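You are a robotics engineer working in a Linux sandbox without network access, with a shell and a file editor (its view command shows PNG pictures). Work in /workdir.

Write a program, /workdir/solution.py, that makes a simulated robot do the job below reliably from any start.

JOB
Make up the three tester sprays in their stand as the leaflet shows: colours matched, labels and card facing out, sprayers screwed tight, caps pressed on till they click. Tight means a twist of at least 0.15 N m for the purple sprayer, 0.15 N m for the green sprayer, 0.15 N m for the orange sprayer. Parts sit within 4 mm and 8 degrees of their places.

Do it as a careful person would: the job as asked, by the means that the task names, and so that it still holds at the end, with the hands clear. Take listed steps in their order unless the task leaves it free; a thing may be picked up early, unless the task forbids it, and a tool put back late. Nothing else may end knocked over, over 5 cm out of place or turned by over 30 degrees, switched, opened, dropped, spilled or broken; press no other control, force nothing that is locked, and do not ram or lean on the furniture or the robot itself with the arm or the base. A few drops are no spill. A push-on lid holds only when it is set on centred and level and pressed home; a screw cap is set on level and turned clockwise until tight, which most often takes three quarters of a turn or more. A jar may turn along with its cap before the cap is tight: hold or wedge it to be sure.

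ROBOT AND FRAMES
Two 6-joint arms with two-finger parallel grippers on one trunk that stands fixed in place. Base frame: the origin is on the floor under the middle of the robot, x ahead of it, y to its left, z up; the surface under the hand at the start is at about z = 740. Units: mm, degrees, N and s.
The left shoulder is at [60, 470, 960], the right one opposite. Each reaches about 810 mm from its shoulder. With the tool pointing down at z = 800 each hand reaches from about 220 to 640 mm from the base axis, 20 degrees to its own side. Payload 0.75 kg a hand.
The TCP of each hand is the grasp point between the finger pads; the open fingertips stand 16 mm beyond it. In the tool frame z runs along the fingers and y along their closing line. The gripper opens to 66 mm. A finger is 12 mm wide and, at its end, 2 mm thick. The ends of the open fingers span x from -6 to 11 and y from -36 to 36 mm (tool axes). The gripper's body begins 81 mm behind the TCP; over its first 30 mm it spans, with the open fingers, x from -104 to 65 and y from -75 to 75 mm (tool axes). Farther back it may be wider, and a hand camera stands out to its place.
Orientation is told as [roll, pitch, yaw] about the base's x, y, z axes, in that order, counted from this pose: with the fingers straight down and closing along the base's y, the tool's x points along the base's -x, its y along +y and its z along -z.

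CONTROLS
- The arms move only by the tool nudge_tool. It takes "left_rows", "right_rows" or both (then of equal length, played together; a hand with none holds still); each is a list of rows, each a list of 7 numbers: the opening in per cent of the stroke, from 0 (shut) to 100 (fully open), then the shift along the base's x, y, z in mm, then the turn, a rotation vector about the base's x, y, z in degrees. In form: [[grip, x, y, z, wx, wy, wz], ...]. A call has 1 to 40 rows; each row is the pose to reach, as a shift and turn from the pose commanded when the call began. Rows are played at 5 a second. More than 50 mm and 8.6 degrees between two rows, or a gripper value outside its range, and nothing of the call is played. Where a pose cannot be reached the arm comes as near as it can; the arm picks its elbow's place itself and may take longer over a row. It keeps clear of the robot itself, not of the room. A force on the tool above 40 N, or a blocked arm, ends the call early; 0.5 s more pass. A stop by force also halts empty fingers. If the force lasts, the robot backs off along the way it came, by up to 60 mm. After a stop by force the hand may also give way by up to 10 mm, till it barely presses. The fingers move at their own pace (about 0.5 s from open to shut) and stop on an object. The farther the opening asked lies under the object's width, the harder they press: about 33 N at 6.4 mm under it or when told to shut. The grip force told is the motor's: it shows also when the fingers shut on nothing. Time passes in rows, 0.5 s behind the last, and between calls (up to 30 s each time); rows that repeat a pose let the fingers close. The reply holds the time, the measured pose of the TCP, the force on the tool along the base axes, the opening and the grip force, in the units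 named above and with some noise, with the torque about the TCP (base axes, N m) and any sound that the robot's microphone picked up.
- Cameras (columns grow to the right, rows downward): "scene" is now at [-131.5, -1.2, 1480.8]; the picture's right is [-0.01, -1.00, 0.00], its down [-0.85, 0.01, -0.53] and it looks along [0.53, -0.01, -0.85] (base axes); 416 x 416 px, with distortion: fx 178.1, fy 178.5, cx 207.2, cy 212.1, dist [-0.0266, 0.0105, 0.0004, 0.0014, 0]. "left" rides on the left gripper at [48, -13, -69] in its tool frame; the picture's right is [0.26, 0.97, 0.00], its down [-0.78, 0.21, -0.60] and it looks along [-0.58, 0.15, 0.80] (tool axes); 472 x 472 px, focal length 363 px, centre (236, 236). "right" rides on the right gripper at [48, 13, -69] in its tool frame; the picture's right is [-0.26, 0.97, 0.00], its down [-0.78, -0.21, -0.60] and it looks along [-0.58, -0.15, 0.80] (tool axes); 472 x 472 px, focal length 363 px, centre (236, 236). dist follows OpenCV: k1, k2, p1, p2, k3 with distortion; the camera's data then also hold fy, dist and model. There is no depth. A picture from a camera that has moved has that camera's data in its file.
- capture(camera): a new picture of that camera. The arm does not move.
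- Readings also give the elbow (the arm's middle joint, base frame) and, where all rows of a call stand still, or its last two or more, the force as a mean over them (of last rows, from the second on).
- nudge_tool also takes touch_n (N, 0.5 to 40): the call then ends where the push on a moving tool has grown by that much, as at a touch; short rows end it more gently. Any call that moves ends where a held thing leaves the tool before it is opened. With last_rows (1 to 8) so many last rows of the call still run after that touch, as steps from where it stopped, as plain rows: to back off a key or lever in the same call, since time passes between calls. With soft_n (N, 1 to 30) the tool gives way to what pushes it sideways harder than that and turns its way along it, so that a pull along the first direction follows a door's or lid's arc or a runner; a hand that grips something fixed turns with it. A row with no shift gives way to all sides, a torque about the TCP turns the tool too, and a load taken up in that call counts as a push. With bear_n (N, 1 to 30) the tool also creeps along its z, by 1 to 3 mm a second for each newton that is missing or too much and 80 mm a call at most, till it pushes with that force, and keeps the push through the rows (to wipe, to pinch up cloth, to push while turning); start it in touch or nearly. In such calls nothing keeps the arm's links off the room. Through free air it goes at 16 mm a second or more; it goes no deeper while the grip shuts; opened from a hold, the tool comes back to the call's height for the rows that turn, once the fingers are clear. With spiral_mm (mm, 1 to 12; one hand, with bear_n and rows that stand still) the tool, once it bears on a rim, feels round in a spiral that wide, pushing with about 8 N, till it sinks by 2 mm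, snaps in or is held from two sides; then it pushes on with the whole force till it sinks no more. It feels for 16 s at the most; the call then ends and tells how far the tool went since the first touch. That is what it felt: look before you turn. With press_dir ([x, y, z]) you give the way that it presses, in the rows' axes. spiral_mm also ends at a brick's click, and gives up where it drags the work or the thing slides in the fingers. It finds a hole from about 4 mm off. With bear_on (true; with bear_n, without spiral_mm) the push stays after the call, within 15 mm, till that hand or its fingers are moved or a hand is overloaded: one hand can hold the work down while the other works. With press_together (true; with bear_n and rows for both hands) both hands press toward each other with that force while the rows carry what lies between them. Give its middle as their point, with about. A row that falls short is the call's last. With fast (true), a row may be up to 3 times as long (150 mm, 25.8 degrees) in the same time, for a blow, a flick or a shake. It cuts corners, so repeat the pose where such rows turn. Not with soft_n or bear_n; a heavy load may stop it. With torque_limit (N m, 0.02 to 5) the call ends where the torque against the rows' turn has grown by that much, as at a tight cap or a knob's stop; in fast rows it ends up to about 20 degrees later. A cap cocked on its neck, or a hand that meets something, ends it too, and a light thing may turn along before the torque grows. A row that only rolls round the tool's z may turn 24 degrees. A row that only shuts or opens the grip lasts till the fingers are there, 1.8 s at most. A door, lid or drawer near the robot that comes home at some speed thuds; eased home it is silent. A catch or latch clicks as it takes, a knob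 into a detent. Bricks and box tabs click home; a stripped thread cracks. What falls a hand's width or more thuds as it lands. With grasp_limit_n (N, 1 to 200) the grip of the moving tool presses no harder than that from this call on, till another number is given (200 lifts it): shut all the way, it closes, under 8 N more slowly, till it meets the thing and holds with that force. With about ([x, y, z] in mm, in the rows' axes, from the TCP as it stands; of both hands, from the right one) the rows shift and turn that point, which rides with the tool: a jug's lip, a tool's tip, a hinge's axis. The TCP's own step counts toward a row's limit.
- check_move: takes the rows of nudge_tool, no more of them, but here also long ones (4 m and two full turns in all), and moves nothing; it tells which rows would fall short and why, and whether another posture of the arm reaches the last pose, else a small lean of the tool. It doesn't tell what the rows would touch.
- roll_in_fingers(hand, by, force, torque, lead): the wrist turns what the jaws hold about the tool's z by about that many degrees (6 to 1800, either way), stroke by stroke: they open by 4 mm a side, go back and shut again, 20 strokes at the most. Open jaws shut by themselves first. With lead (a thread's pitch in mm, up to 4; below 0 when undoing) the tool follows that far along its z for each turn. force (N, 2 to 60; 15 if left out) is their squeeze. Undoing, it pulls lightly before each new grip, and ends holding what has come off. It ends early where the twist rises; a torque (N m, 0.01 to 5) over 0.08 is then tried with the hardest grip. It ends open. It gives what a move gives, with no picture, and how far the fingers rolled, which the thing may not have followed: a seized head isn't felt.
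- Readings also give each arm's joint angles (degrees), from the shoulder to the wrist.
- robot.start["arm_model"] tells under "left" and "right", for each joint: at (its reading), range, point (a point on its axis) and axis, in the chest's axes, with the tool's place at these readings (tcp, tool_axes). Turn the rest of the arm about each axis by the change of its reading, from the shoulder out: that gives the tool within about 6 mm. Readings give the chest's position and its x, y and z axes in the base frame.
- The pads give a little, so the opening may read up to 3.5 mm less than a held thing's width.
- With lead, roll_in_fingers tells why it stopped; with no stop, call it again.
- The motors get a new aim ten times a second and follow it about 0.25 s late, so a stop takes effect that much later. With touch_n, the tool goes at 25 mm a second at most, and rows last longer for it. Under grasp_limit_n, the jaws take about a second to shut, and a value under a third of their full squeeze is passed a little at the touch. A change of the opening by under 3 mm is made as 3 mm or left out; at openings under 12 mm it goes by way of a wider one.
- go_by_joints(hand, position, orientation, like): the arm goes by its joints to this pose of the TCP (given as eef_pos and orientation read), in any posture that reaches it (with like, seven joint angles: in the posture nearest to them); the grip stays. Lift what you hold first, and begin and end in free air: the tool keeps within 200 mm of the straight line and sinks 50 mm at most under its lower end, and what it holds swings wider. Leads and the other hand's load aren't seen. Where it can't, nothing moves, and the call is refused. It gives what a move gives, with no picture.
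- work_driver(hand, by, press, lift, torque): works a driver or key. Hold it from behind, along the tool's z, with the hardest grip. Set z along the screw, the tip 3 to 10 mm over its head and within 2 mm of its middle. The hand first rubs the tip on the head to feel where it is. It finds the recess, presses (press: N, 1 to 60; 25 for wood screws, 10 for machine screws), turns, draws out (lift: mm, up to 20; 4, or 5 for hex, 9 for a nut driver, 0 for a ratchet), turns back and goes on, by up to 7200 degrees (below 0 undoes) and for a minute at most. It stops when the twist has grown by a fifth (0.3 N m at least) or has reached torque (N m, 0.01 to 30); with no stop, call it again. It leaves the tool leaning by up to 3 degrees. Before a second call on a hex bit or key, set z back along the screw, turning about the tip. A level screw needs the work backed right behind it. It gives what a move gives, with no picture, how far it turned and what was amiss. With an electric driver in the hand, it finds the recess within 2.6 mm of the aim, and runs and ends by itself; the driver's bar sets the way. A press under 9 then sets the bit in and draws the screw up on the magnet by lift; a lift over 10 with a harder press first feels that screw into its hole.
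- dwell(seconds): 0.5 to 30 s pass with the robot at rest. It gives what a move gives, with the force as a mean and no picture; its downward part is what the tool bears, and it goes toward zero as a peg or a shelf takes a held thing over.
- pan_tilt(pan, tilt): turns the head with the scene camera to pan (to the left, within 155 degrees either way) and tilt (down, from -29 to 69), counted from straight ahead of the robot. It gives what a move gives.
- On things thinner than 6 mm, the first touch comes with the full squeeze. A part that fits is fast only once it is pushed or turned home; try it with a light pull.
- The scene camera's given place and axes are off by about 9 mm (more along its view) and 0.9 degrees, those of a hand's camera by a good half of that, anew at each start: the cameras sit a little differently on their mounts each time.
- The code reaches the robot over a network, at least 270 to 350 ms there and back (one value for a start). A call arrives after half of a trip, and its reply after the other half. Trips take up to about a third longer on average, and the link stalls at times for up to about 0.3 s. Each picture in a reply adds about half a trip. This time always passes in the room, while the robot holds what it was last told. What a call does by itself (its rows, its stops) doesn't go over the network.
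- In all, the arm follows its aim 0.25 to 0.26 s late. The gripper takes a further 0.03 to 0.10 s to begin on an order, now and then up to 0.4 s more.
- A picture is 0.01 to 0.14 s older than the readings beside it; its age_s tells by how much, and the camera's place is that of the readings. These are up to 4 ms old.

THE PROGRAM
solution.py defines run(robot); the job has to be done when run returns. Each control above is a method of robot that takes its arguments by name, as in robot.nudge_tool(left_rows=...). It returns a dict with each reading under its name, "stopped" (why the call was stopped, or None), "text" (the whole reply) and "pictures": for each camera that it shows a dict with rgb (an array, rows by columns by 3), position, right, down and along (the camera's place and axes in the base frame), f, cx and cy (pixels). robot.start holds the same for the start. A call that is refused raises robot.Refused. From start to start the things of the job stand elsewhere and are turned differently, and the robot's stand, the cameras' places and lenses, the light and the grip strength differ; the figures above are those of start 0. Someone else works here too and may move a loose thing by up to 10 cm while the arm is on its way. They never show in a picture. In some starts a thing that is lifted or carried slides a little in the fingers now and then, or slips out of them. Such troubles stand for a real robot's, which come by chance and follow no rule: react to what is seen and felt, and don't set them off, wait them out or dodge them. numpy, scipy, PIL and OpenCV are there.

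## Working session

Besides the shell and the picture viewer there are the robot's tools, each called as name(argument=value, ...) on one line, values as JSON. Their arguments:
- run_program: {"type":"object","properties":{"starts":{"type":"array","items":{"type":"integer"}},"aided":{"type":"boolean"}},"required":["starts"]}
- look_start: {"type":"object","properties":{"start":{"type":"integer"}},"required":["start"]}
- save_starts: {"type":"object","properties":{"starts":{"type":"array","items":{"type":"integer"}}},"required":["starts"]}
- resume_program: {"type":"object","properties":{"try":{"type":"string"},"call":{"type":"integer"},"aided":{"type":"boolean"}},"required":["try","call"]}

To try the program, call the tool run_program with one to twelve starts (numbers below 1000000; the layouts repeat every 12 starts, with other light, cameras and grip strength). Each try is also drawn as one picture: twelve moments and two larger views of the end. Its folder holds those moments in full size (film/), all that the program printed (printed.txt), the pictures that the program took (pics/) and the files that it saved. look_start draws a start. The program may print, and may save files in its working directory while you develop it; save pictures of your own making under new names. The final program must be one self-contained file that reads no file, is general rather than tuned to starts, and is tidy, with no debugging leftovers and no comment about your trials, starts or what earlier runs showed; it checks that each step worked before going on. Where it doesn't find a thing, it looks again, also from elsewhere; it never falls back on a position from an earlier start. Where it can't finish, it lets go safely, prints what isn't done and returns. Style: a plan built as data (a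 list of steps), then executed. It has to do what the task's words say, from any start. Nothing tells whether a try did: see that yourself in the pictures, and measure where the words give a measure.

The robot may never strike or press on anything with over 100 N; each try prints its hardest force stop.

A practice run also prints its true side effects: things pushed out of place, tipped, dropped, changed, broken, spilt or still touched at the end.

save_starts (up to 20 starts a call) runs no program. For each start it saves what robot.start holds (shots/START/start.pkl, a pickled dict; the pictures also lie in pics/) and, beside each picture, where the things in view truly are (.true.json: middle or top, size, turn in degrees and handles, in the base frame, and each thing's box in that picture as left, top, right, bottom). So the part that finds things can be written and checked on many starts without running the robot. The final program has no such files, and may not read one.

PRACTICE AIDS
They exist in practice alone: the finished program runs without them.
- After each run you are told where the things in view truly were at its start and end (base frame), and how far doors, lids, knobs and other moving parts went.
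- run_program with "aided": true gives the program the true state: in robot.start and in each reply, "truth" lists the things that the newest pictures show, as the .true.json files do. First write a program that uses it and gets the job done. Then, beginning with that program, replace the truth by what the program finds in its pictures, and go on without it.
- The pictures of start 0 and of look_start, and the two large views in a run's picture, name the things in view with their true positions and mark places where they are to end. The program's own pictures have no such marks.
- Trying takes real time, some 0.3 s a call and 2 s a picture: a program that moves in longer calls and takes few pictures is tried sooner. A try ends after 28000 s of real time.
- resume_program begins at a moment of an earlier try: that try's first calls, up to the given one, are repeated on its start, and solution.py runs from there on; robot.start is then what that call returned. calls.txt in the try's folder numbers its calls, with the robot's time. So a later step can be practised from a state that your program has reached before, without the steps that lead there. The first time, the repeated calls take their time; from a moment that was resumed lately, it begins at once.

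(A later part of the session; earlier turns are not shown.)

```bash
cd /workdir && wc -l src/* dev/*.py && cat mk.sh
```

```text
   168 src/a_kin.py
   103 src/b1_shape.py
   124 src/b2_models.py
   237 src/b3_view.py
   192 src/c_calib.py
   335 src/d_find.py
   151 src/e_arm.py
   321 src/f_plan.py
   186 src/g_bench.py
   336 src/h_job.py
   176 src/i_plan.py
    12 dev/a1.py
    42 dev/a2.py
    30 dev/a3.py
    19 dev/a4.py
     7 dev/a5.py
     8 dev/b1.py
    37 dev/b2.py
    35 dev/base.py
    13 dev/cl.py
     2 dev/cmp.py
    19 dev/cov.py
    25 dev/crop.py
     2 dev/cu.py
    44 dev/dry.py
    29 dev/e1.py
    34 dev/e2.py
    37 dev/e3.py
    19 dev/e4.py
    24 dev/e5.py
    12 dev/e6.py
    12 dev/e7.py
    25 dev/e8.py
     5 dev/ed.py
    17 dev/fing.py
    37 dev/fing2.py
    14 dev/fitdim.py
    41 dev/fitdim2.py
    58 dev/fitdim3.py
    28 dev/fr.py
    11 dev/full.py
    20 dev/hard.py
    38 dev/kin.py
    53 dev/ld.py
    19 dev/lk.py
    23 dev/mem.py
    38 dev/optsv.py
    37 dev/optsv2.py
    28 dev/ortho.py
    54 dev/rec.py
    73 dev/sfm.py
    36 dev/shapes.py
    25 dev/sm.py
    17 dev/stiff.py
    17 dev/strokes.py
     2 dev/sv.py
     5 dev/sv16.py
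    13 dev/t2.py
    21 dev/t3.py
    25 dev/tfind.py
    15 dev/tly.py
    35 dev/tplan.py
    27 dev/track.py
    15 dev/tsurvey.py
  3663 total
#!/bin/bash
# mk.sh EXPERIMENT [RUN CALL]: builds solution.py; with RUN CALL embeds that snapshot as BLOB; env FIRST/LAST slice PLAN
cd /workdir; cat src/*.py dev/rec.py > solution.py
echo "FIRST=${FIRST:-0};LAST=${LAST:-99}" >> solution.py
if [ -n "$2" ]; then python3 - "$2" "$3" >> solution.py <<'P'
import pickle,sys,zlib,base64
D=pickle.load(open(f'runs/{sys.argv[1]}/log.pkl','rb'));tag,S=[(k,s) for k,s in D['snaps'].items() if s['call']==int(sys.argv[2])][0];print(tag,file=sys.stderr)
print('BLOB=%r'%base64.b64encode(zlib.compress(pickle.dumps((S,D['field']<0)))).decode())
P
else echo 'BLOB=None' >> solution.py; fi
cat dev/$1.py >> solution.py; python3 -c "import ast;ast.parse(open('solution.py').read())"
```

```bash
cd /workdir && cat src/a_kin.py src/b1_shape.py src/b2_models.py
```

```text
"""Makes up the three tester sprays in their stand.

Units are mm and degrees, in the base frame. Poses are 4 x 4 matrices.
"""
import collections
import contextlib
import functools
import itertools

import cv2
import numpy as np
from scipy import ndimage
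from scipy.linalg import block_diag
from scipy.spatial import ConvexHull
from scipy.spatial.transform import Rotation

TABLE = 740.0
HANDS = ("left", "right")
COLOURS = ("purple", "green", "orange")
UP = np.array([0.0, 0.0, 1.0])


class Trouble(Exception):
    """A step did not work out."""


# ---------------------------------------------------------------- geometry

def turn_about(axis, angle):
    """Rotation matrices about base axis 0, 1 or 2, one for each angle."""
    angle = np.radians(angle)
    i, j = (axis + 1) % 3, (axis + 2) % 3
    R = np.zeros(np.shape(angle) + (3, 3))
    R[..., axis, axis] = 1
    R[..., i, i] = R[..., j, j] = np.cos(angle)
    R[..., j, i] = np.sin(angle)
    R[..., i, j] = -R[..., j, i]
    return R


def rx(angle):
    return turn_about(0, angle)


def ry(angle):
    return turn_about(1, angle)


def rz(angle):
    return turn_about(2, angle)


def rot(vector):
    return Rotation.from_rotvec(vector, degrees=True).as_matrix()


def rotvec(R):
    return Rotation.from_matrix(R).as_rotvec(degrees=True)


def pose(p=(0, 0, 0), R=np.eye(3)):
    T = np.zeros(np.broadcast_shapes(np.shape(p)[:-1], np.shape(R)[:-2]) + (4, 4))
    T[..., :3, :3], T[..., :3, 3], T[..., 3, 3] = R, p, 1
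    return T


def inv(T):
    return np.linalg.inv(T)


def carry(T, points):
    return np.asarray(points, float) @ np.swapaxes(T[..., :3, :3], -1, -2) + (
        T[..., None, :3, 3] if T.ndim > 2 else T[:3, 3])


def shifted(T, by):
    return pose(by) @ T


def nudged(T, twist):
    """T shifted, and turned about its own origin, along the outer axes."""
    return pose(T[:3, 3] + twist[:3], rot(twist[3:]) @ T[:3, :3])


def offset(T, origin):
    """The twist that nudges origin into T."""
    turn = T[..., :3, :3] @ np.swapaxes(origin[..., :3, :3], -1, -2)
    return np.concatenate([T[..., :3, 3] - origin[..., :3, 3], rotvec(turn)], -1)


def norm(v):
    return np.linalg.norm(v, axis=-1)


def unit(v):
    return np.asarray(v, float) / np.maximum(norm(v), 1e-9)[..., None]


def angle(a, b):
    return np.degrees(np.arccos(np.clip(np.sum(unit(a) * unit(b), -1), -1, 1)))


def heading(v):
    return np.degrees(np.arctan2(v[..., 1], v[..., 0]))


def wrap(a):
    return (a + 180) % 360 - 180


def along(axis):
    """The least rotation that takes z to this axis."""
    return rz(heading(axis)) @ ry(angle(axis, UP)) @ rz(-heading(axis))


# -------------------------------------------------------------- kinematics

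SHOULDER = {"left": np.array([60.0, 470, 960]), "right": np.array([60.0, -470, 960])}
SIDE = {"left": -1, "right": 1}
UPPER_ARM, CRANK, FOREARM, HAND = 305.85, 11.23, 300.0, 199.75
JOINT_LOW = np.array([-150.0, -90, 21, -165, 10, -170])
JOINT_HIGH = np.array([150.0, 67, 165, 165, 121, 170])
MOUNT = {h: pose([47.82, 12.75 * s, -69.65], rz(14.83 * s) @ ry(-36.62) @ rz(90)) for h, s in SIDE.items()}


def links(hand, q):
    """Elbow, wrist and tool pose at the joint angles q."""
    waist, shoulder, elbow, roll, pitch, spin = np.moveaxis(np.asarray(q, float), -1, 0)
    e = SHOULDER[hand] + (rz(waist) @ ry(shoulder + CRANK))[..., 2] * UPPER_ARM
    forearm = rz(waist) @ ry(shoulder + elbow)
    w = e + forearm[..., 2] * FOREARM
    R = forearm @ rz(roll) @ ry(pitch) @ rz(spin)
    return e, w, pose(w + R[..., 2] * HAND, R)


def forward(hand, q):
    return links(hand, q)[2]


def inverse(hand, T):
    """Joint angles for tool poses; out of reach, the elbow comes out straight."""
    w = T[..., :3, 3] - T[..., :3, 2] * HAND - SHOULDER[hand]
    d = norm(w)
    u, v = (np.degrees(np.arccos(np.clip((a * a + d * d - b * b) / (2 * a * d), -1, 1)))
            for a, b in ((UPPER_ARM, FOREARM), (FOREARM, UPPER_ARM)))
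    waist, shoulder, elbow = heading(w), angle(w, UP) - u - CRANK, u + v + CRANK
    M = np.swapaxes(rz(waist) @ ry(shoulder + elbow), -1, -2) @ T[..., :3, :3]
    spin = np.degrees(np.arctan2(M[..., 2, 1], -M[..., 2, 0]))
    return np.stack([waist, shoulder, elbow, heading(M[..., 2]), angle(M[..., 2], UP), spin], -1)


def leeway(q):
    """Degrees left to the nearest joint limit."""
    return np.minimum(q - JOINT_LOW, JOINT_HIGH - q).min(-1)


def jacobian(hand, q, rider=np.eye(4)):
    """The twist of a frame that rides on the tool, for one degree of each joint."""
    return offset(forward(hand, q + 0.01 * np.eye(6)) @ rider, forward(hand, q) @ rider).T / 0.01


def aim_camera(hand, eye, target, spin):
    """The tool pose whose camera looks from eye at target."""
    ahead = unit(np.subtract(target, eye))
    out = rz(heading(np.subtract(eye, SHOULDER[hand])) + spin)[:, 0]
    down = unit(out - ahead * (out @ ahead))
    return pose(eye, np.transpose([np.cross(down, ahead), down, ahead])) @ inv(MOUNT[hand])


# ------------------------------------------------------------------ shapes

GREY, RED = 3, 4    # picture channels after those of the three colours


class Shape:
    """Convex solids, and the edges that a picture shows of them."""
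    FACES = 20

    def __init__(self):
        self.planes = np.zeros((0, self.FACES, 4))
        self.blocks = np.zeros((0, 7))    # middle, half sizes, radius of the upright corners
        self.edges = np.zeros((0, 7))     # point, direction, channel
        self.limbs = []                   # x, y, radius, lower z, upper z, channel

    def solid(self, corners, radius=0.0):
        planes = np.unique(ConvexHull(corners).equations.round(4), axis=0)
        self.planes = np.r_[self.planes, [np.resize(planes, (self.FACES, 4))]]
        low, high = np.min(corners, 0), np.max(corners, 0)
        self.blocks = np.r_[self.blocks, [[*(high + low) / 2, *(high - low) / 2, radius]]]

    def line(self, a, b, channel=GREY, pitch=5):
        a, b = np.array(a, float), np.array(b, float)
        n = max(2, round(norm(b - a) / pitch))
        points = a + (b - a) * np.linspace(0.5 / n, 1 - 0.5 / n, n)[:, None]
        self.edges = np.r_[self.edges, np.c_[points, np.tile([*unit(b - a), channel], (n, 1))]]

    def loop(self, corners, channel=GREY):
        for a, b in zip(corners, np.roll(corners, 1, axis=0)):
            self.line(a, b, channel)

    def frame(self, xs, ys, z):
        self.loop([(xs[0], ys[0], z), (xs[1], ys[0], z), (xs[1], ys[1], z), (xs[0], ys[1], z)])

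    def patch(self, x, ys, zs, channel):
        self.loop([(x, ys[0], zs[0]), (x, ys[1], zs[0]), (x, ys[1], zs[1]), (x, ys[0], zs[1])], channel)

    def ring(self, radius, z, channel=GREY, at=(0, 0), n=28):
        R = rz(np.arange(n) * 360 / n)
        self.edges = np.r_[self.edges, np.c_[R[..., 0] * radius + [*at, z], R[..., 1], np.full(n, channel)]]

    def box(self, xs, ys, zs, top=True, sides=True):
        self.solid(list(itertools.product(xs, ys, zs)))
        if top:
            self.frame(xs, ys, zs[1])
        for corner in itertools.product(xs, ys) if sides else ():
            self.line((*corner, zs[0]), (*corner, zs[1]))

    def cylinder(self, radius, zs, channel=GREY, rims=(0, 1)):
        around = rz(np.arange(16) * 22.5)[..., 0] * radius
        self.solid(np.concatenate([around + z * UP for z in zs]), radius)
        self.limbs.append((0, 0, radius, *zs, channel))
        for k in rims:
            self.ring(radius, zs[k], channel)

    def outline(self, eye):
        """The edges with the limbs of the round sides, as seen from eye."""
        edges = [self.edges]
        for x, y, radius, low, high, channel in self.limbs:
            to_eye = eye - [x, y, 0]
            swing = np.degrees(np.arccos(min(1, radius / max(norm(to_eye[:2]), 1e-6))))
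            n = max(3, round((high - low) / 3))
            for side in (-swing, swing):
                edge = np.tile([*(rz(heading(to_eye) + side)[:, 0] * radius + [x, y, 0]), 0, 0, 1, channel], (n, 1))
                edge[:, 2] = np.linspace(low, high, n + 2)[1:-1]
                edges.append(edge)
        return np.concatenate(edges)

    def hides(self, points, eye, grow=-0.25):
        """Which of the points the solids hide from eye."""
        ray, middles = eye - points, self.blocks[:, :3]
        share = np.clip(np.einsum("nsi,ni->ns", middles - points[:, None], ray) / norm(ray)[:, None] ** 2, 0, 1)
        passing = norm(points[:, None] + share[..., None] * ray[:, None] - middles)
        n, s = np.nonzero(passing < norm(self.blocks[:, 3:6]) + max(grow, 0))
        planes = self.planes[s]
        start = np.einsum("kfi,ki->kf", planes[..., :3], points[n]) + planes[..., 3] - grow
        slope = np.einsum("kfi,ki->kf", planes[..., :3], ray[n]) + 1e-9
        enter = np.where(slope < 0, -start / slope, 0).max(1, initial=0)
        leave = np.where(slope > 0, -start / slope, 1).min(1, initial=1)
        hidden = np.zeros(len(points), bool)
        hidden[n[enter < leave]] = True
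        return hidden

    def distance(self, points):
        """How far the points are from the solids; below zero inside."""
        nearest = np.full(len(points), np.inf)
        for block in self.blocks:
            x, y, z = (abs(points - block[:3]) - block[3:6] + [block[6], block[6], 0]).T
            flat = np.hypot(np.maximum(x, 0), np.maximum(y, 0)) + np.minimum(np.maximum(x, y), 0) - block[6]
            apart = np.hypot(np.maximum(flat, 0), np.maximum(z, 0)) + np.minimum(np.maximum(flat, z), 0)
            nearest = np.minimum(nearest, apart)
        return nearest

    def bounds(self):
        return (self.blocks[:, :3] - self.blocks[:, 3:6]).min(0), (self.blocks[:, :3] + self.blocks[:, 3:6]).max(0)

    def waist(self):
        """The middle height of a round shape's coloured part."""
        painted = [limb[3:5] for limb in self.limbs if limb[5] != GREY]
        return (np.min(painted) + np.max(painted)) / 2


def finger_shape(side):
    """A finger in the tool frame, with its inner tip at y = 0."""
    shape, mirror = Shape(), np.array([1, side, 1])
    shape.solid(mirror * [(-1.2, 0, 15.4), (8.6, 0, 15.4), (-1.2, 2, 15.4), (8.6, 2, 15.4), (-24.6, 6.5, -50),
                          (21.8, 6.5, -50), (-24.6, 30.6, -50), (21.8, 30.6, -50)])
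    shape.solid(mirror * np.array(list(itertools.product((-30, 28), (6, 31), (-75, -41)))))
    for a, b in (((0, 0, 15.4), (7.4, 0, 15.4)), ((-1.2, 0, 15.4), (-13.86, 3.5, -20)),
                 ((8.56, 2, 15.4), (15.72, 17.47, -20))):
        shape.line(mirror * a, mirror * b, pitch=2)
    return shape


def palm_shape():
    shape = Shape()
    for extent in (((-26, 19), (-80, 80), (-105, -77)), ((-115, -20), (-25, 25), (-134, -80)),
                   ((28, 70), (-29, 29), (-100, -65)), ((-42, 42), (-55, 55), (-240, -100))):
        shape.box(*extent, False, False)
    return shape


def limb_shape():
    shape = Shape()
    shape.cylinder(42, (-30, 330), rims=())
    return shape


FINGER, PALM, LIMB = {side: finger_shape(side) for side in (-1, 1)}, palm_shape(), limb_shape()
POCKET_YS, POCKET_FLOOR, POCKET_TOP = (75.0, 0.0, -75.0), 6.0, 30.0
SLOT_X, SLOT_FLOOR, SLOT_TOP = 51.2, 83.0, 102.0
FOOT_FLOOR = 5.0
NECK_TOP, FLANGE, COLLAR_TOP = 92.0, 36.2, 23.8


def stand_shape(colours):
    """Its origin is on the table under the middle pocket, and it faces -x."""
    shape = Shape()
    shape.box((-36.2, 61.8), (-115.1, 115.1), (0, 3.6), sides=False)
    for side in (-1, 1):
        shape.box((0, 24), (side * 115, side * 137.1), (0, 3), False, False)
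        shape.ring(4.8, 5.4, at=(11.9, side * 127.1), n=12)
    for y, colour in zip(POCKET_YS, colours):
        for wall in ((23.5, 27), (-27, -23.5)):
            shape.box(wall, (y - 27, y + 27), (0, POCKET_TOP), False, False)
            shape.box((-27, 27), np.add(wall, y), (0, POCKET_TOP), False, False)
        for half in (23.5, 27):
            shape.frame((-half, half), (y - half, y + half), POCKET_TOP)
        shape.patch(-27.3, (y - 23.4, y + 23.4), (8.4, 25.8), colour)
    shape.box((45, 57.2), (-59.7, 59.7), (0, 83))
    shape.box((46.3, 56), (-55.5, 55.5), (83, SLOT_TOP))
    shape.frame((48.8, 53.5), (-53, 53), SLOT_TOP)
    return shape


def foot_shape():
    shape = Shape()
    shape.box((-14.4, 14.4), (-58.4, 58.4), (0, 2.8), sides=False)
    shape.box((-4.8, 4.8), (-55.6, 55.6), (2.8, 24))
    return shape


def rack_shape(half_width, height, bore):
    shape = Shape()
    shape.box((-84.8, 84.8), (-half_width, half_width), (0, height))
    for x in (-60, 0, 60):
        shape.ring(bore, height, at=(x, 0), n=16)
    return shape


def card_shape():
    shape = Shape()
    shape.box((-0.5, 0.5), (-50, 50), (0, 55), False, False)
    shape.patch(-0.6, (-49.9, 49.9), (27.8, 54), RED)
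    shape.patch(0.6, (-50, 50), (0, 55), GREY)
    for a, b in itertools.pairwise([(-50, 27), (-50, 0), (50, 0), (50, 27)]):
        shape.line((-0.6, *a), (-0.6, *b))
    return shape


def bottle_shape(colour):
    """Its label faces -x and follows the round corners."""
    shape, flat, corner = Shape(), 12.3, 8.7
    middles = [rz(a) @ [flat, flat, 0] for a in (0, 90, 180, 270)]
    shape.solid([m + rz(90 * k + a)[:, 0] * corner + z * UP
                 for k, m in enumerate(middles) for a in (0, 30, 60, 90) for z in (0, 70)], corner)
    shape.limbs += [(*m[:2], corner, 6, 64, GREY) for m in middles]
    shape.cylinder(11.3, (76, NECK_TOP), rims=(1,))
    shape.ring(8.5, NECK_TOP)
    if colour is not None:
        bend = [(-19.9, 17.1), (-21.3, 13), (-21.3, -13), (-19.9, -17.1)]
        shape.loop([(*xy, 26.3) for xy in bend] + [(*xy, 63.6) for xy in bend[::-1]], colour)
    return shape


def cartridge_shape(colour):
    shape = Shape()
    shape.cylinder(7.15, (0, FLANGE), colour, rims=(0,))
    shape.cylinder(10.6, (FLANGE, 44), colour)
    return shape


def sprayer_shape(colour):
    """Its origin is in the collar's open end."""
    shape = Shape()
    shape.cylinder(15.4, (0, COLLAR_TOP), colour)
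    shape.cylinder(9.65, (COLLAR_TOP, 30), rims=(1,))
    shape.cylinder(7, (30, 43.4), rims=(1,))
    shape.cylinder(1.8, (-57, 0), rims=())
    return shape


def cap_shape(colour):
    """Its origin is in the open end."""
    shape = Shape()
    shape.cylinder(12.75, (0, 25), colour)
    return shape


SHAPES = {("foot", None): foot_shape(), ("low rack", None): rack_shape(18, 22, 8.3), ("card", None): card_shape(),
          ("high rack", None): rack_shape(22, 60, 4), ("stand", None): stand_shape((0, 1, 2)),
          ("bottle", None): bottle_shape(None)}
SHAPES.update({(kind, colour): make(colour) for colour in range(3) for kind, make in (
    ("bottle", bottle_shape), ("cartridge", cartridge_shape), ("sprayer", sprayer_shape), ("cap", cap_shape))})
```

```bash
cd /workdir && cat src/b2_models.py | head -0; cat src/b3_view.py src/c_calib.py
```

```text
# ---------------------------------------------------------------- pictures

class View:
    """A picture of a hand camera, with the pose that the arm read for it."""

    def __init__(self, hand, picture, gap):
        self.hand, self.gap, self.rgb = hand, gap, picture["rgb"]
        self.f, self.centre = picture["f"], np.array([picture["cx"], picture["cy"]]) - 0.5
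        axes = np.transpose([picture["right"], picture["down"], picture["along"]])
        self.T = pose(picture["position"], Rotation.from_matrix(axes).as_matrix())
        self.tool = self.T @ inv(MOUNT[hand])
        self.q = inverse(hand, self.tool)
        self.channels, self.hues, self.tints, self.bold = split_colours(self.rgb)
        self.other_arm = []

    @property
    def eye(self):
        return self.T[:3, 3]

    def project(self, points):
        c = (points - self.eye) @ self.T[:3, :3]
        return c[..., :2] / np.maximum(c[..., 2:], 1e-3) * self.f + self.centre

    def rays(self, pixels):
        flat = (np.asarray(pixels, float) - self.centre) / self.f
        return unit(np.concatenate([flat, np.ones_like(flat[..., :1])], -1) @ self.T[:3, :3].T)

    def frames(self, pixels, margin=4):
        return ((pixels > margin) & (pixels < np.array(self.rgb.shape[1::-1]) - 1 - margin)).all(-1)

    def fingers(self):
        return finger_bodies(self.tool, self.gap)

    def shows(self, points, bodies, own=None):
        """Which points are in the picture, and hidden neither by the bodies nor by the robot."""
        shown = self.frames(self.project(points))
        for body in self.fingers() + self.other_arm + bodies:
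            if shown.any() and body.may_hide(points[shown], self.eye):
                back, grow = inv(body.T), -0.25 if body.shape is own else 0.8
                shown[shown] = ~body.shape.hides(carry(back, points[shown]), carry(back, self.eye), grow)
        return shown

    def clear(self):
        """A map that is 1 where the fingers leave the view free."""
        size = self.rgb.shape[1::-1]
        coarse = np.stack(np.meshgrid(*(np.arange(3.5, n, 8) for n in size)), -1)
        free = np.ones(coarse.shape[:2], bool)
        for finger in self.fingers():
            back = inv(finger.T)
            far = carry(back, self.eye + 300 * self.rays(coarse).reshape(-1, 3))
            free &= ~finger.shape.hides(far, carry(back, self.eye), 1.5).reshape(free.shape)
        return cv2.resize(free.astype(np.uint8), size, interpolation=cv2.INTER_NEAREST)

    def bare(self, bodies, margin):
        """A map that is 1 where neither the fingers nor the bodies, grown by the margin, cover the picture."""
        bare = self.clear.copy()
        for body, block in ((body, block) for body in bodies for block in body.shape.blocks):
            corners = carry(body.T, block[:3] + (block[3:6] + margin) * list(itertools.product((-1, 1), repeat=3)))
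            if ((corners - self.eye) @ self.T[:3, 2]).min() > 10:
                cv2.fillConvexPoly(bare, cv2.convexHull(self.project(corners).astype(np.int32)), 0)
        return bare

    def pick(self, image, pixels):
        """The image's values at the pixels, and 0 outside it."""
        inside = self.frames(pixels, 0)
        column, row = np.moveaxis(np.where(inside[..., None], pixels, 0).round().astype(int), -1, 0)
        return image[row, column] * inside

    def sample(self, pixels, channel):
        return ndimage.map_coordinates(self.channels[channel], [pixels[..., 1], pixels[..., 0]], float, 1, "nearest") / 1000


def split_colours(rgb):
    """Channels purple, green, orange, grey, red in thousandths of the table's brightness; maps of strong and of pale hues."""
    smooth = cv2.GaussianBlur(rgb.astype(np.float32), (0, 0), 0.7)
    light = smooth.mean(2)
    pale = smooth[(light > np.percentile(light, 60)) & (np.ptp(smooth, axis=2) < 0.45 * light)]
    white = np.median(pale, axis=0) if len(pale) else np.full(3, light.max())
    r, g, b = np.moveaxis(smooth / white, 2, 0)
    grey = np.sqrt((r + g + b) / 3 + 0.02) * 1.6
    channels = (1000 * np.array([1.6 * (b - g), 1.6 * (g - b), r - b, grey, 1.2 * (r - g)])).astype(np.int16)
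    hue, purity, value = np.moveaxis(cv2.cvtColor(np.dstack([r, g, b]).astype(np.float32), cv2.COLOR_RGB2HSV), 2, 0)
    hues, tints = np.full((2,) + light.shape, GREY, np.uint8)
    for channel, middle, spread, least in ((0, 266, 24, 0.27), (1, 102, 25, 0.33), (2, 26, 12, 0.48), (RED, 358, 12, 0.5)):
        alike = (abs(wrap(hue - middle)) < spread) & (purity * value > 0.1)
        hues[alike & (purity > least)] = tints[alike & (purity > least * 0.45)] = channel
    return channels, hues, tints, cv2.dilate(((purity > 0.3) | (value < 0.45)).astype(np.uint8), np.ones((7, 7)))


class Body:
    """A thing with a shape and a pose."""

    def __init__(self, kind, colour, T, shape=None):
        self.kind, self.colour, self.T = kind, colour, T
        self.shape = shape or SHAPES[kind, colour]

    def __str__(self):
        return self.kind if self.colour is None else f"{COLOURS[self.colour]} {self.kind}"

    @property
    def p(self):
        return self.T[:3, 3]

    @property
    def axis(self):
        return self.T[:3, 2]

    @property
    def middle(self):
        return carry(self.T, np.mean(self.shape.bounds, 0))

    @property
    def core(self):
        """The middle of its first solid."""
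        return carry(self.T, self.shape.blocks[0, :3])

    @property
    def radius(self):
        return norm(np.subtract(*self.shape.bounds)) / 2

    def may_hide(self, points, eye):
        rays, to_middle = unit(points - eye), self.middle - eye
        return bool((norm(np.cross(rays, to_middle)) < self.radius + 1).any())

    def at(self, T):
        return Body(self.kind, self.colour, T, self.shape)


def finger_bodies(tool, gap):
    return [Body("finger", None, tool @ pose([0, side * gap / 2, 0]), FINGER[side]) for side in (-1, 1)]


class Edges:
    """A body's edges in one view, matched with the steps that the picture has near them."""

    def __init__(self, body, view, others):
        self.body, self.view = body, view
        edges = body.shape.outline(carry(inv(body.T), view.eye))
        others = [b for b in others if b is not body]
        self.shown = view.shows(carry(body.T, edges[:, :3]), [body] + others, body.shape)
        self.local = edges[self.shown]

    def locate(self):
        """Places the edges in the picture."""
        view, T = self.view, self.body.T
        self.local = self.body.shape.outline(carry(inv(T), view.eye))[self.shown]
        self.points = carry(T, self.local[:, :3])
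        self.pixels = view.project(self.points)
        self.tangent = unit(view.project(self.points + 0.1 * self.local[:, 3:6] @ T[:3, :3].T) - self.pixels)
        self.normal = self.tangent[:, ::-1] * [1, -1]

    def steps(self, reach):
        """How steep the picture is across each edge, within reach pixels to either side."""
        self.locate()
        self.across = np.arange(-reach - 1, reach + 1.01, 0.5)
        grid = (self.pixels[:, None, None] + self.across[:, None, None] * self.normal[:, None, None]
                + np.array([-1.5, 0, 1.5])[:, None] * self.tangent[:, None, None])
        profile = np.zeros(grid.shape[:2])
        for channel in np.unique(self.local[:, 6]):
            rows = self.local[:, 6] == channel
            profile[rows] = self.view.sample(grid[rows], int(channel)).mean(2)
        self.across = self.across[2:-2]
        return abs(profile[:, 4:] - profile[:, :-4])

    def match(self, reach):
        steep = self.steps(reach + 1)
        peak = (steep[:, 1:-1] >= steep[:, :-2]) & (steep[:, 1:-1] > steep[:, 2:])
        worth = peak * np.minimum(steep[:, 1:-1], 0.25) * np.exp(-(self.across[1:-1] / (0.8 * reach)) ** 2)
        rows, k = np.arange(len(steep)), worth.argmax(1) + 1
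        before, top, after = (steep[rows, k + d] for d in (-1, 0, 1))
        place = self.across[k] + 0.25 * np.clip((after - before) / np.maximum(2 * top - before - after, 1e-6), -1, 1)
        self.found = self.pixels + place[:, None] * self.normal
        self.trust = peak.any(1) * np.clip((top - 0.025) / 0.12, 0, 1)

    def misses(self):
        """Pixels between the edges and their matches, and their change with a twist of the body."""
        self.locate()
        view = self.view
        c = (self.points - view.eye) @ view.T[:3, :3]
        slope = np.c_[self.normal, -np.sum(self.normal * c[:, :2], 1) / c[:, 2]] @ view.T[:3, :3].T * view.f / c[:, 2:]
        return np.sum((self.pixels - self.found) * self.normal, 1), slope

    def twist_rows(self, slope, origin):
        return np.c_[slope, np.radians(np.cross(self.points - origin, slope))]

    def weights(self, miss, reach):
        """Weak and stray matches count little, and no single view counts without bound."""
        weight = self.trust / (1 + (miss / (0.5 * reach)) ** 2) ** 2
        return 4 * weight / (1 + weight.sum() / 60)

    def agreement(self):
        """For each edge point, how clearly the picture has a step right there (0 to 1)."""
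        self.match(3)
        return self.trust * np.exp(-(self.misses()[0] / 1.3) ** 2)


def fit_together(guesses, views, others, reaches, play=0.0):
    """Moves bodies till their edges lie on those in the views, and tells how well each then agrees.

    guesses pairs each body with how far it may be off: six figures, or a 6 x 6 information matrix.
    The views after the first may be off by play.
    """
    bodies, starts = zip(*((body, body.T) for body, _ in guesses))
    eyes, first = [view.T for view in views], 6 * len(bodies)
    info = block_diag(*(np.diag(np.power(s, -2.0)) if np.ndim(s) == 1 else s for _, s in guesses),
                      np.diag(np.repeat([1e-3] + [play + 1e-3] * (len(views) - 1), 3) ** -2))
    x = np.zeros(len(info))
    for step, reach in enumerate(reaches):
        if step % 2 == 0:
            seen = [(i, k, Edges(body, view, others)) for i, body in enumerate(bodies) for k, view in enumerate(views)]
            seen = [(i, k, edges) for i, k, edges in seen if len(edges.local) >= 8]
        for _, _, edges in seen:
            edges.match(reach)
        for _ in range(2):
            H, g = info.copy(), info @ x
            for i, k, edges in seen:
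                miss, slope = edges.misses()
                rows, weight = np.zeros((len(miss), len(x))), edges.weights(miss, reach)
                rows[:, 6 * i:6 * i + 6] = edges.twist_rows(slope, bodies[i].p)
                rows[:, first + 3 * k:first + 3 * k + 3] = -slope
                H += rows.T @ (rows * weight[:, None])
                g += rows.T @ (weight * miss)
            x -= np.linalg.solve(H, g)
            for body, start, twist in zip(bodies, starts, x[:first].reshape(-1, 6)):
                body.T = nudged(start, twist)
            for view, eye, shift in zip(views, eyes, x[first:].reshape(-1, 3)):
                view.T = shifted(eye, shift)
    agreements = [[edges.agreement() for i, _, edges in seen if bodies[i] is body] for body in bodies]
    for view, eye in zip(views, eyes):
        view.T = eye
    return [np.concatenate(agreement).mean() if agreement else 0.0 for agreement in agreements]


def fit(body, views, others, spread, reaches=(6, 4, 2.5, 2), play=0.0):
    return fit_together([(body, spread)], views, others, reaches, play)[0]

# ------------------------------------------------------------- calibration

class Calibration:
    """What the readings are off by.

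    x holds six joint offsets and the twist of the camera on its mount for each arm, then the stand's
    shift and turn, the trunk's height and lean over the table, and the reading error of each of the newest views.
    """
    SPREAD = np.array([1.0, 1, 1, 2.5, 2.5, 2.5, 5, 5, 5, 0.6, 0.6, 0.6] * 2 + [10, 10, 5, 5, 0.5, 0.5])
    DRIFT = np.array([0.01, 0.02, 0.02, 0.03, 0.03, 0.03, 0, 0, 0, 0, 0, 0] * 2 + [0] * 6)
    READING = np.array([0.15, 0.15, 0.15, 0.04, 0.04, 0.04])
    PIVOT = np.array([500, 0, TABLE])
    KEPT = len(SPREAD)

    def __init__(self):
        self.x, self.info = np.zeros(self.KEPT), np.diag(self.SPREAD ** -2)
        self.mean, self.views = self.x.copy(), []

    def joints(self, hand):
        return self.x[12 * HANDS.index(hand):][:6]

    def mount(self, hand):
        return nudged(MOUNT[hand], self.x[12 * HANDS.index(hand):][6:12])

    def trunk(self):
        return nudged(pose(self.PIVOT), np.r_[0, 0, self.x[27:30], 0]) @ pose(-self.PIVOT)

    def tool(self, hand, q):
        """Where the tool truly is at these joint readings."""
        return self.trunk() @ forward(hand, q + self.joints(hand))

    def angles(self, hand, T):
        """The joint readings at which the tool truly is there."""
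        return inverse(hand, inv(self.trunk()) @ T) - self.joints(hand)

    def take_in(self, views):
        doubt = np.linalg.inv(self.info)[:self.KEPT, :self.KEPT] + np.diag(self.DRIFT ** 2)
        self.info = block_diag(np.linalg.inv(doubt), *[np.diag(self.READING ** -2)] * len(views))
        self.x = np.r_[self.x[:self.KEPT], np.zeros(6 * len(views))]
        self.mean, self.views = self.x.copy(), views
        self.place()

    def pose_view(self, view):
        view.tool = self.tool(view.hand, view.q)
        view.T = view.tool @ self.mount(view.hand)

    def place(self):
        """Gives the views their true poses; returns d(camera twist) / dx for each."""
        J = np.zeros((len(self.views), 6, len(self.x)))
        for k, view in enumerate(self.views):
            arm, own = 12 * HANDS.index(view.hand), self.KEPT + 6 * k
            mount = self.mount(view.hand)
            view.T = nudged(self.tool(view.hand, view.q) @ mount, self.x[own:own + 6])
            view.tool = view.T @ inv(mount)
            J[k, :, arm:arm + 6] = jacobian(view.hand, view.q + self.joints(view.hand), mount)
            J[k, :3, arm + 6:arm + 9] = J[k, 3:, arm + 9:arm + 12] = view.tool[:3, :3]
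            J[k, :3, 27:30] = np.transpose([UP, *np.radians(np.cross(np.eye(3)[:2], view.eye - self.PIVOT))])
            J[k, 3:5, 28:30] = np.eye(2)
            J[k, :, own:own + 6] = np.eye(6)
        return J

    def step(self, H, g):
        change = -np.linalg.solve(H + self.info, g + self.info @ (self.x - self.mean))
        self.x += change
        return change

    def settle(self, H):
        self.mean, self.info = self.x.copy(), self.info + H
        self.place()

    def from_edges(self, stand, others, reaches):
        """Refines all by the edges of the fingers and of the stand."""
        index = np.arange(len(self.x))
        of_mount, free = (index < 24) & (index % 12 >= 6), [0, 1, 5]
        for reach in reaches:
            H, g = np.zeros_like(self.info), np.zeros_like(self.x)
            for view, J in zip(self.views, self.place()):
                for body in view.fingers() + [stand]:
                    edges = Edges(body, view, others if body is stand else [])
                    if len(edges.local) < 12:
                        continue
                    edges.match(reach)
                    miss, slope = edges.misses()
                    rows = -edges.twist_rows(slope, view.eye) @ (J if body is stand else J * of_mount)
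                    if body is stand:
                        rows[:, 24:27] = edges.twist_rows(slope, stand.p)[:, free]
                    weight = edges.weights(miss, reach) * (1 if body is stand else 0.1)
                    H += rows.T @ (rows * weight[:, None])
                    g += rows.T @ (weight * miss)
            stand.T = nudged(stand.T, self.step(H, g)[24:27] @ np.eye(6)[free])
        self.settle(H)

    def from_features(self):
        """Bundle adjustment over the image features that several views share; returns their places."""
        found = [features(v) for v in self.views]
        for gate, ratio, scale in ((0.25, 0.75, 30.0), (0.008, 0.85, 2.0)):
            self.place()
            tracks = link_features(self.views, found, gate, ratio)
            if len(tracks) < 30:
                raise Trouble("the pictures have too few features to calibrate the cameras")
            H, cloud = self.adjust(found, tracks, scale)
        self.settle(H)
        return cloud

    def adjust(self, found, tracks, scale):
        which = np.array([i for t in tracks for i, _ in t])
        track = np.array([n for n, t in enumerate(tracks) for _ in t])
        seen = np.array([found[i][0][k] for t in tracks for i, k in t])
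        firsts, focal = np.flatnonzero(np.diff(track, prepend=-1)), self.views[0].f

        def by_track(values):
            return np.add.reduceat(values, firsts)

        T = np.array([v.T for v in self.views])[which]
        rays = unit(np.einsum("nij,nj->ni", T[:, :3, :3], np.c_[seen, np.ones(len(seen))]))
        across = np.eye(3) - rays[:, :, None] * rays[:, None, :]
        X = np.linalg.solve(by_track(across) + 1e-6 * np.eye(3), by_track(across @ T[:, :3, 3:]))[..., 0]
        for k in range(8 + int(scale / 2)):
            J_views = self.place()
            T = np.array([v.T for v in self.views])[which]
            arm = X[track] - T[:, :3, 3]
            c = np.einsum("nji,nj->ni", T[:, :3, :3], arm)
            depth = np.maximum(c[:, 2:], 50)
            miss = (c[:, :2] / depth - seen) * focal
            root = np.sqrt(2 * (c[:, 2] > 50) / (1 + (norm(miss) / max(0.5, scale * 0.7 ** k)) ** 2))[:, None, None]
            J_point = np.concatenate([np.tile(np.eye(2), (len(c), 1, 1)), -(c[:, :2] / depth)[..., None]], 2)
            J_point = root * J_point @ T[:, :3, :3].transpose(0, 2, 1) * focal / depth[..., None]
            J_camera = np.concatenate([-J_point, np.radians(np.cross(J_point, arm[:, None]))], 2)
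            to_point = J_point.transpose(0, 2, 1)
            J, coupling = np.zeros((len(c), 2, len(self.x))), np.zeros((len(X), 3, len(self.x)))
            for i, J_view in enumerate(J_views):
                rows = which == i
                J[rows] = J_camera[rows] @ J_view
                coupling[track[rows]] += to_point[rows] @ J[rows]
            own = np.linalg.inv(by_track(to_point @ J_point) + 1e-4 * np.eye(3))
            follows, pull = own @ coupling, own @ by_track(to_point @ (root * miss[..., None]))
            J, follows, coupling = J.reshape(-1, len(self.x)), follows.reshape(-1, len(self.x)), coupling.reshape(-1, len(self.x))
            H = J.T @ J - coupling.T @ follows
            change = self.step(H, J.T @ (root[..., 0] * miss).ravel() - coupling.T @ pull.ravel())
            X -= pull[..., 0] + (follows @ change).reshape(-1, 3)
        return H, X[by_track((norm(miss) < 1.0).astype(int)) >= 3]


def features(view):
    """Feature places on the plane at unit depth, with their descriptors."""
    grey = cv2.cvtColor(view.rgb, cv2.COLOR_RGB2GRAY)
    grey = np.clip(grey * (210 / np.percentile(grey, 92)), 0, 255).astype(np.uint8)
    mask = (ndimage.maximum_filter(grey, 11) > 70).astype(np.uint8)
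    sift = cv2.SIFT_create(nfeatures=900, contrastThreshold=0.02, enable_precise_upscale=True)
    keys, words = sift.detectAndCompute(grey, mask)
    if words is None:
        return np.zeros((0, 2)), np.zeros((0, 128))
    return (np.array([k.pt for k in keys]) - view.centre) / view.f, np.sqrt(words / words.sum(1, keepdims=True))


def link_features(views, found, gate, ratio):
    """Tracks of matching features whose rays pass within gate (radians) of each other."""
    rays = [unit(np.c_[p, np.ones(len(p))] @ v.T[:3, :3].T) for v, (p, _) in zip(views, found)]
    parent = {}

    def root(a):
        while parent.setdefault(a, a) != a:
            a = parent[a]
        return a

    for i, j in itertools.combinations(range(len(views)), 2):
        if min(len(rays[i]), len(rays[j])) < 10:
            continue
        base = unit(views[j].T[:3, 3] - views[i].T[:3, 3])
        apart = np.sqrt(np.maximum(2 - 2 * found[i][1] @ found[j][1].T, 0))
        best = apart.argmin(1)
        first, second = np.partition(apart, 1, axis=1)[:, :2].T
        a, b = rays[i], rays[j][best]
        good = (first < ratio * second) & (apart.argmin(0)[best] == np.arange(len(best)))
        good &= (abs(np.sum(unit(np.cross(base, a)) * b, 1)) < gate) & ((a - b) @ base > 0.03)
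        good &= norm(found[i][0] - found[j][0][best]) > 0.01
        k = np.flatnonzero(good)
        if gate > 0.05:
            if len(k) < 10:
                continue
            agree = cv2.findEssentialMat(found[i][0][k], found[j][0][best[k]], np.eye(3), cv2.RANSAC, 0.999, 0.003)[1]
            if agree is None or agree.sum() < max(9, 0.5 * len(k)):
                continue
            k = k[agree.ravel() > 0]
        for m in k:
            parent[root((i, m))] = root((j, best[m]))
    tracks = {}
    for a in list(parent):
        tracks.setdefault(root(a), []).append(a)
    return [t for t in tracks.values() if len({i for i, _ in t}) == len(t)]
```

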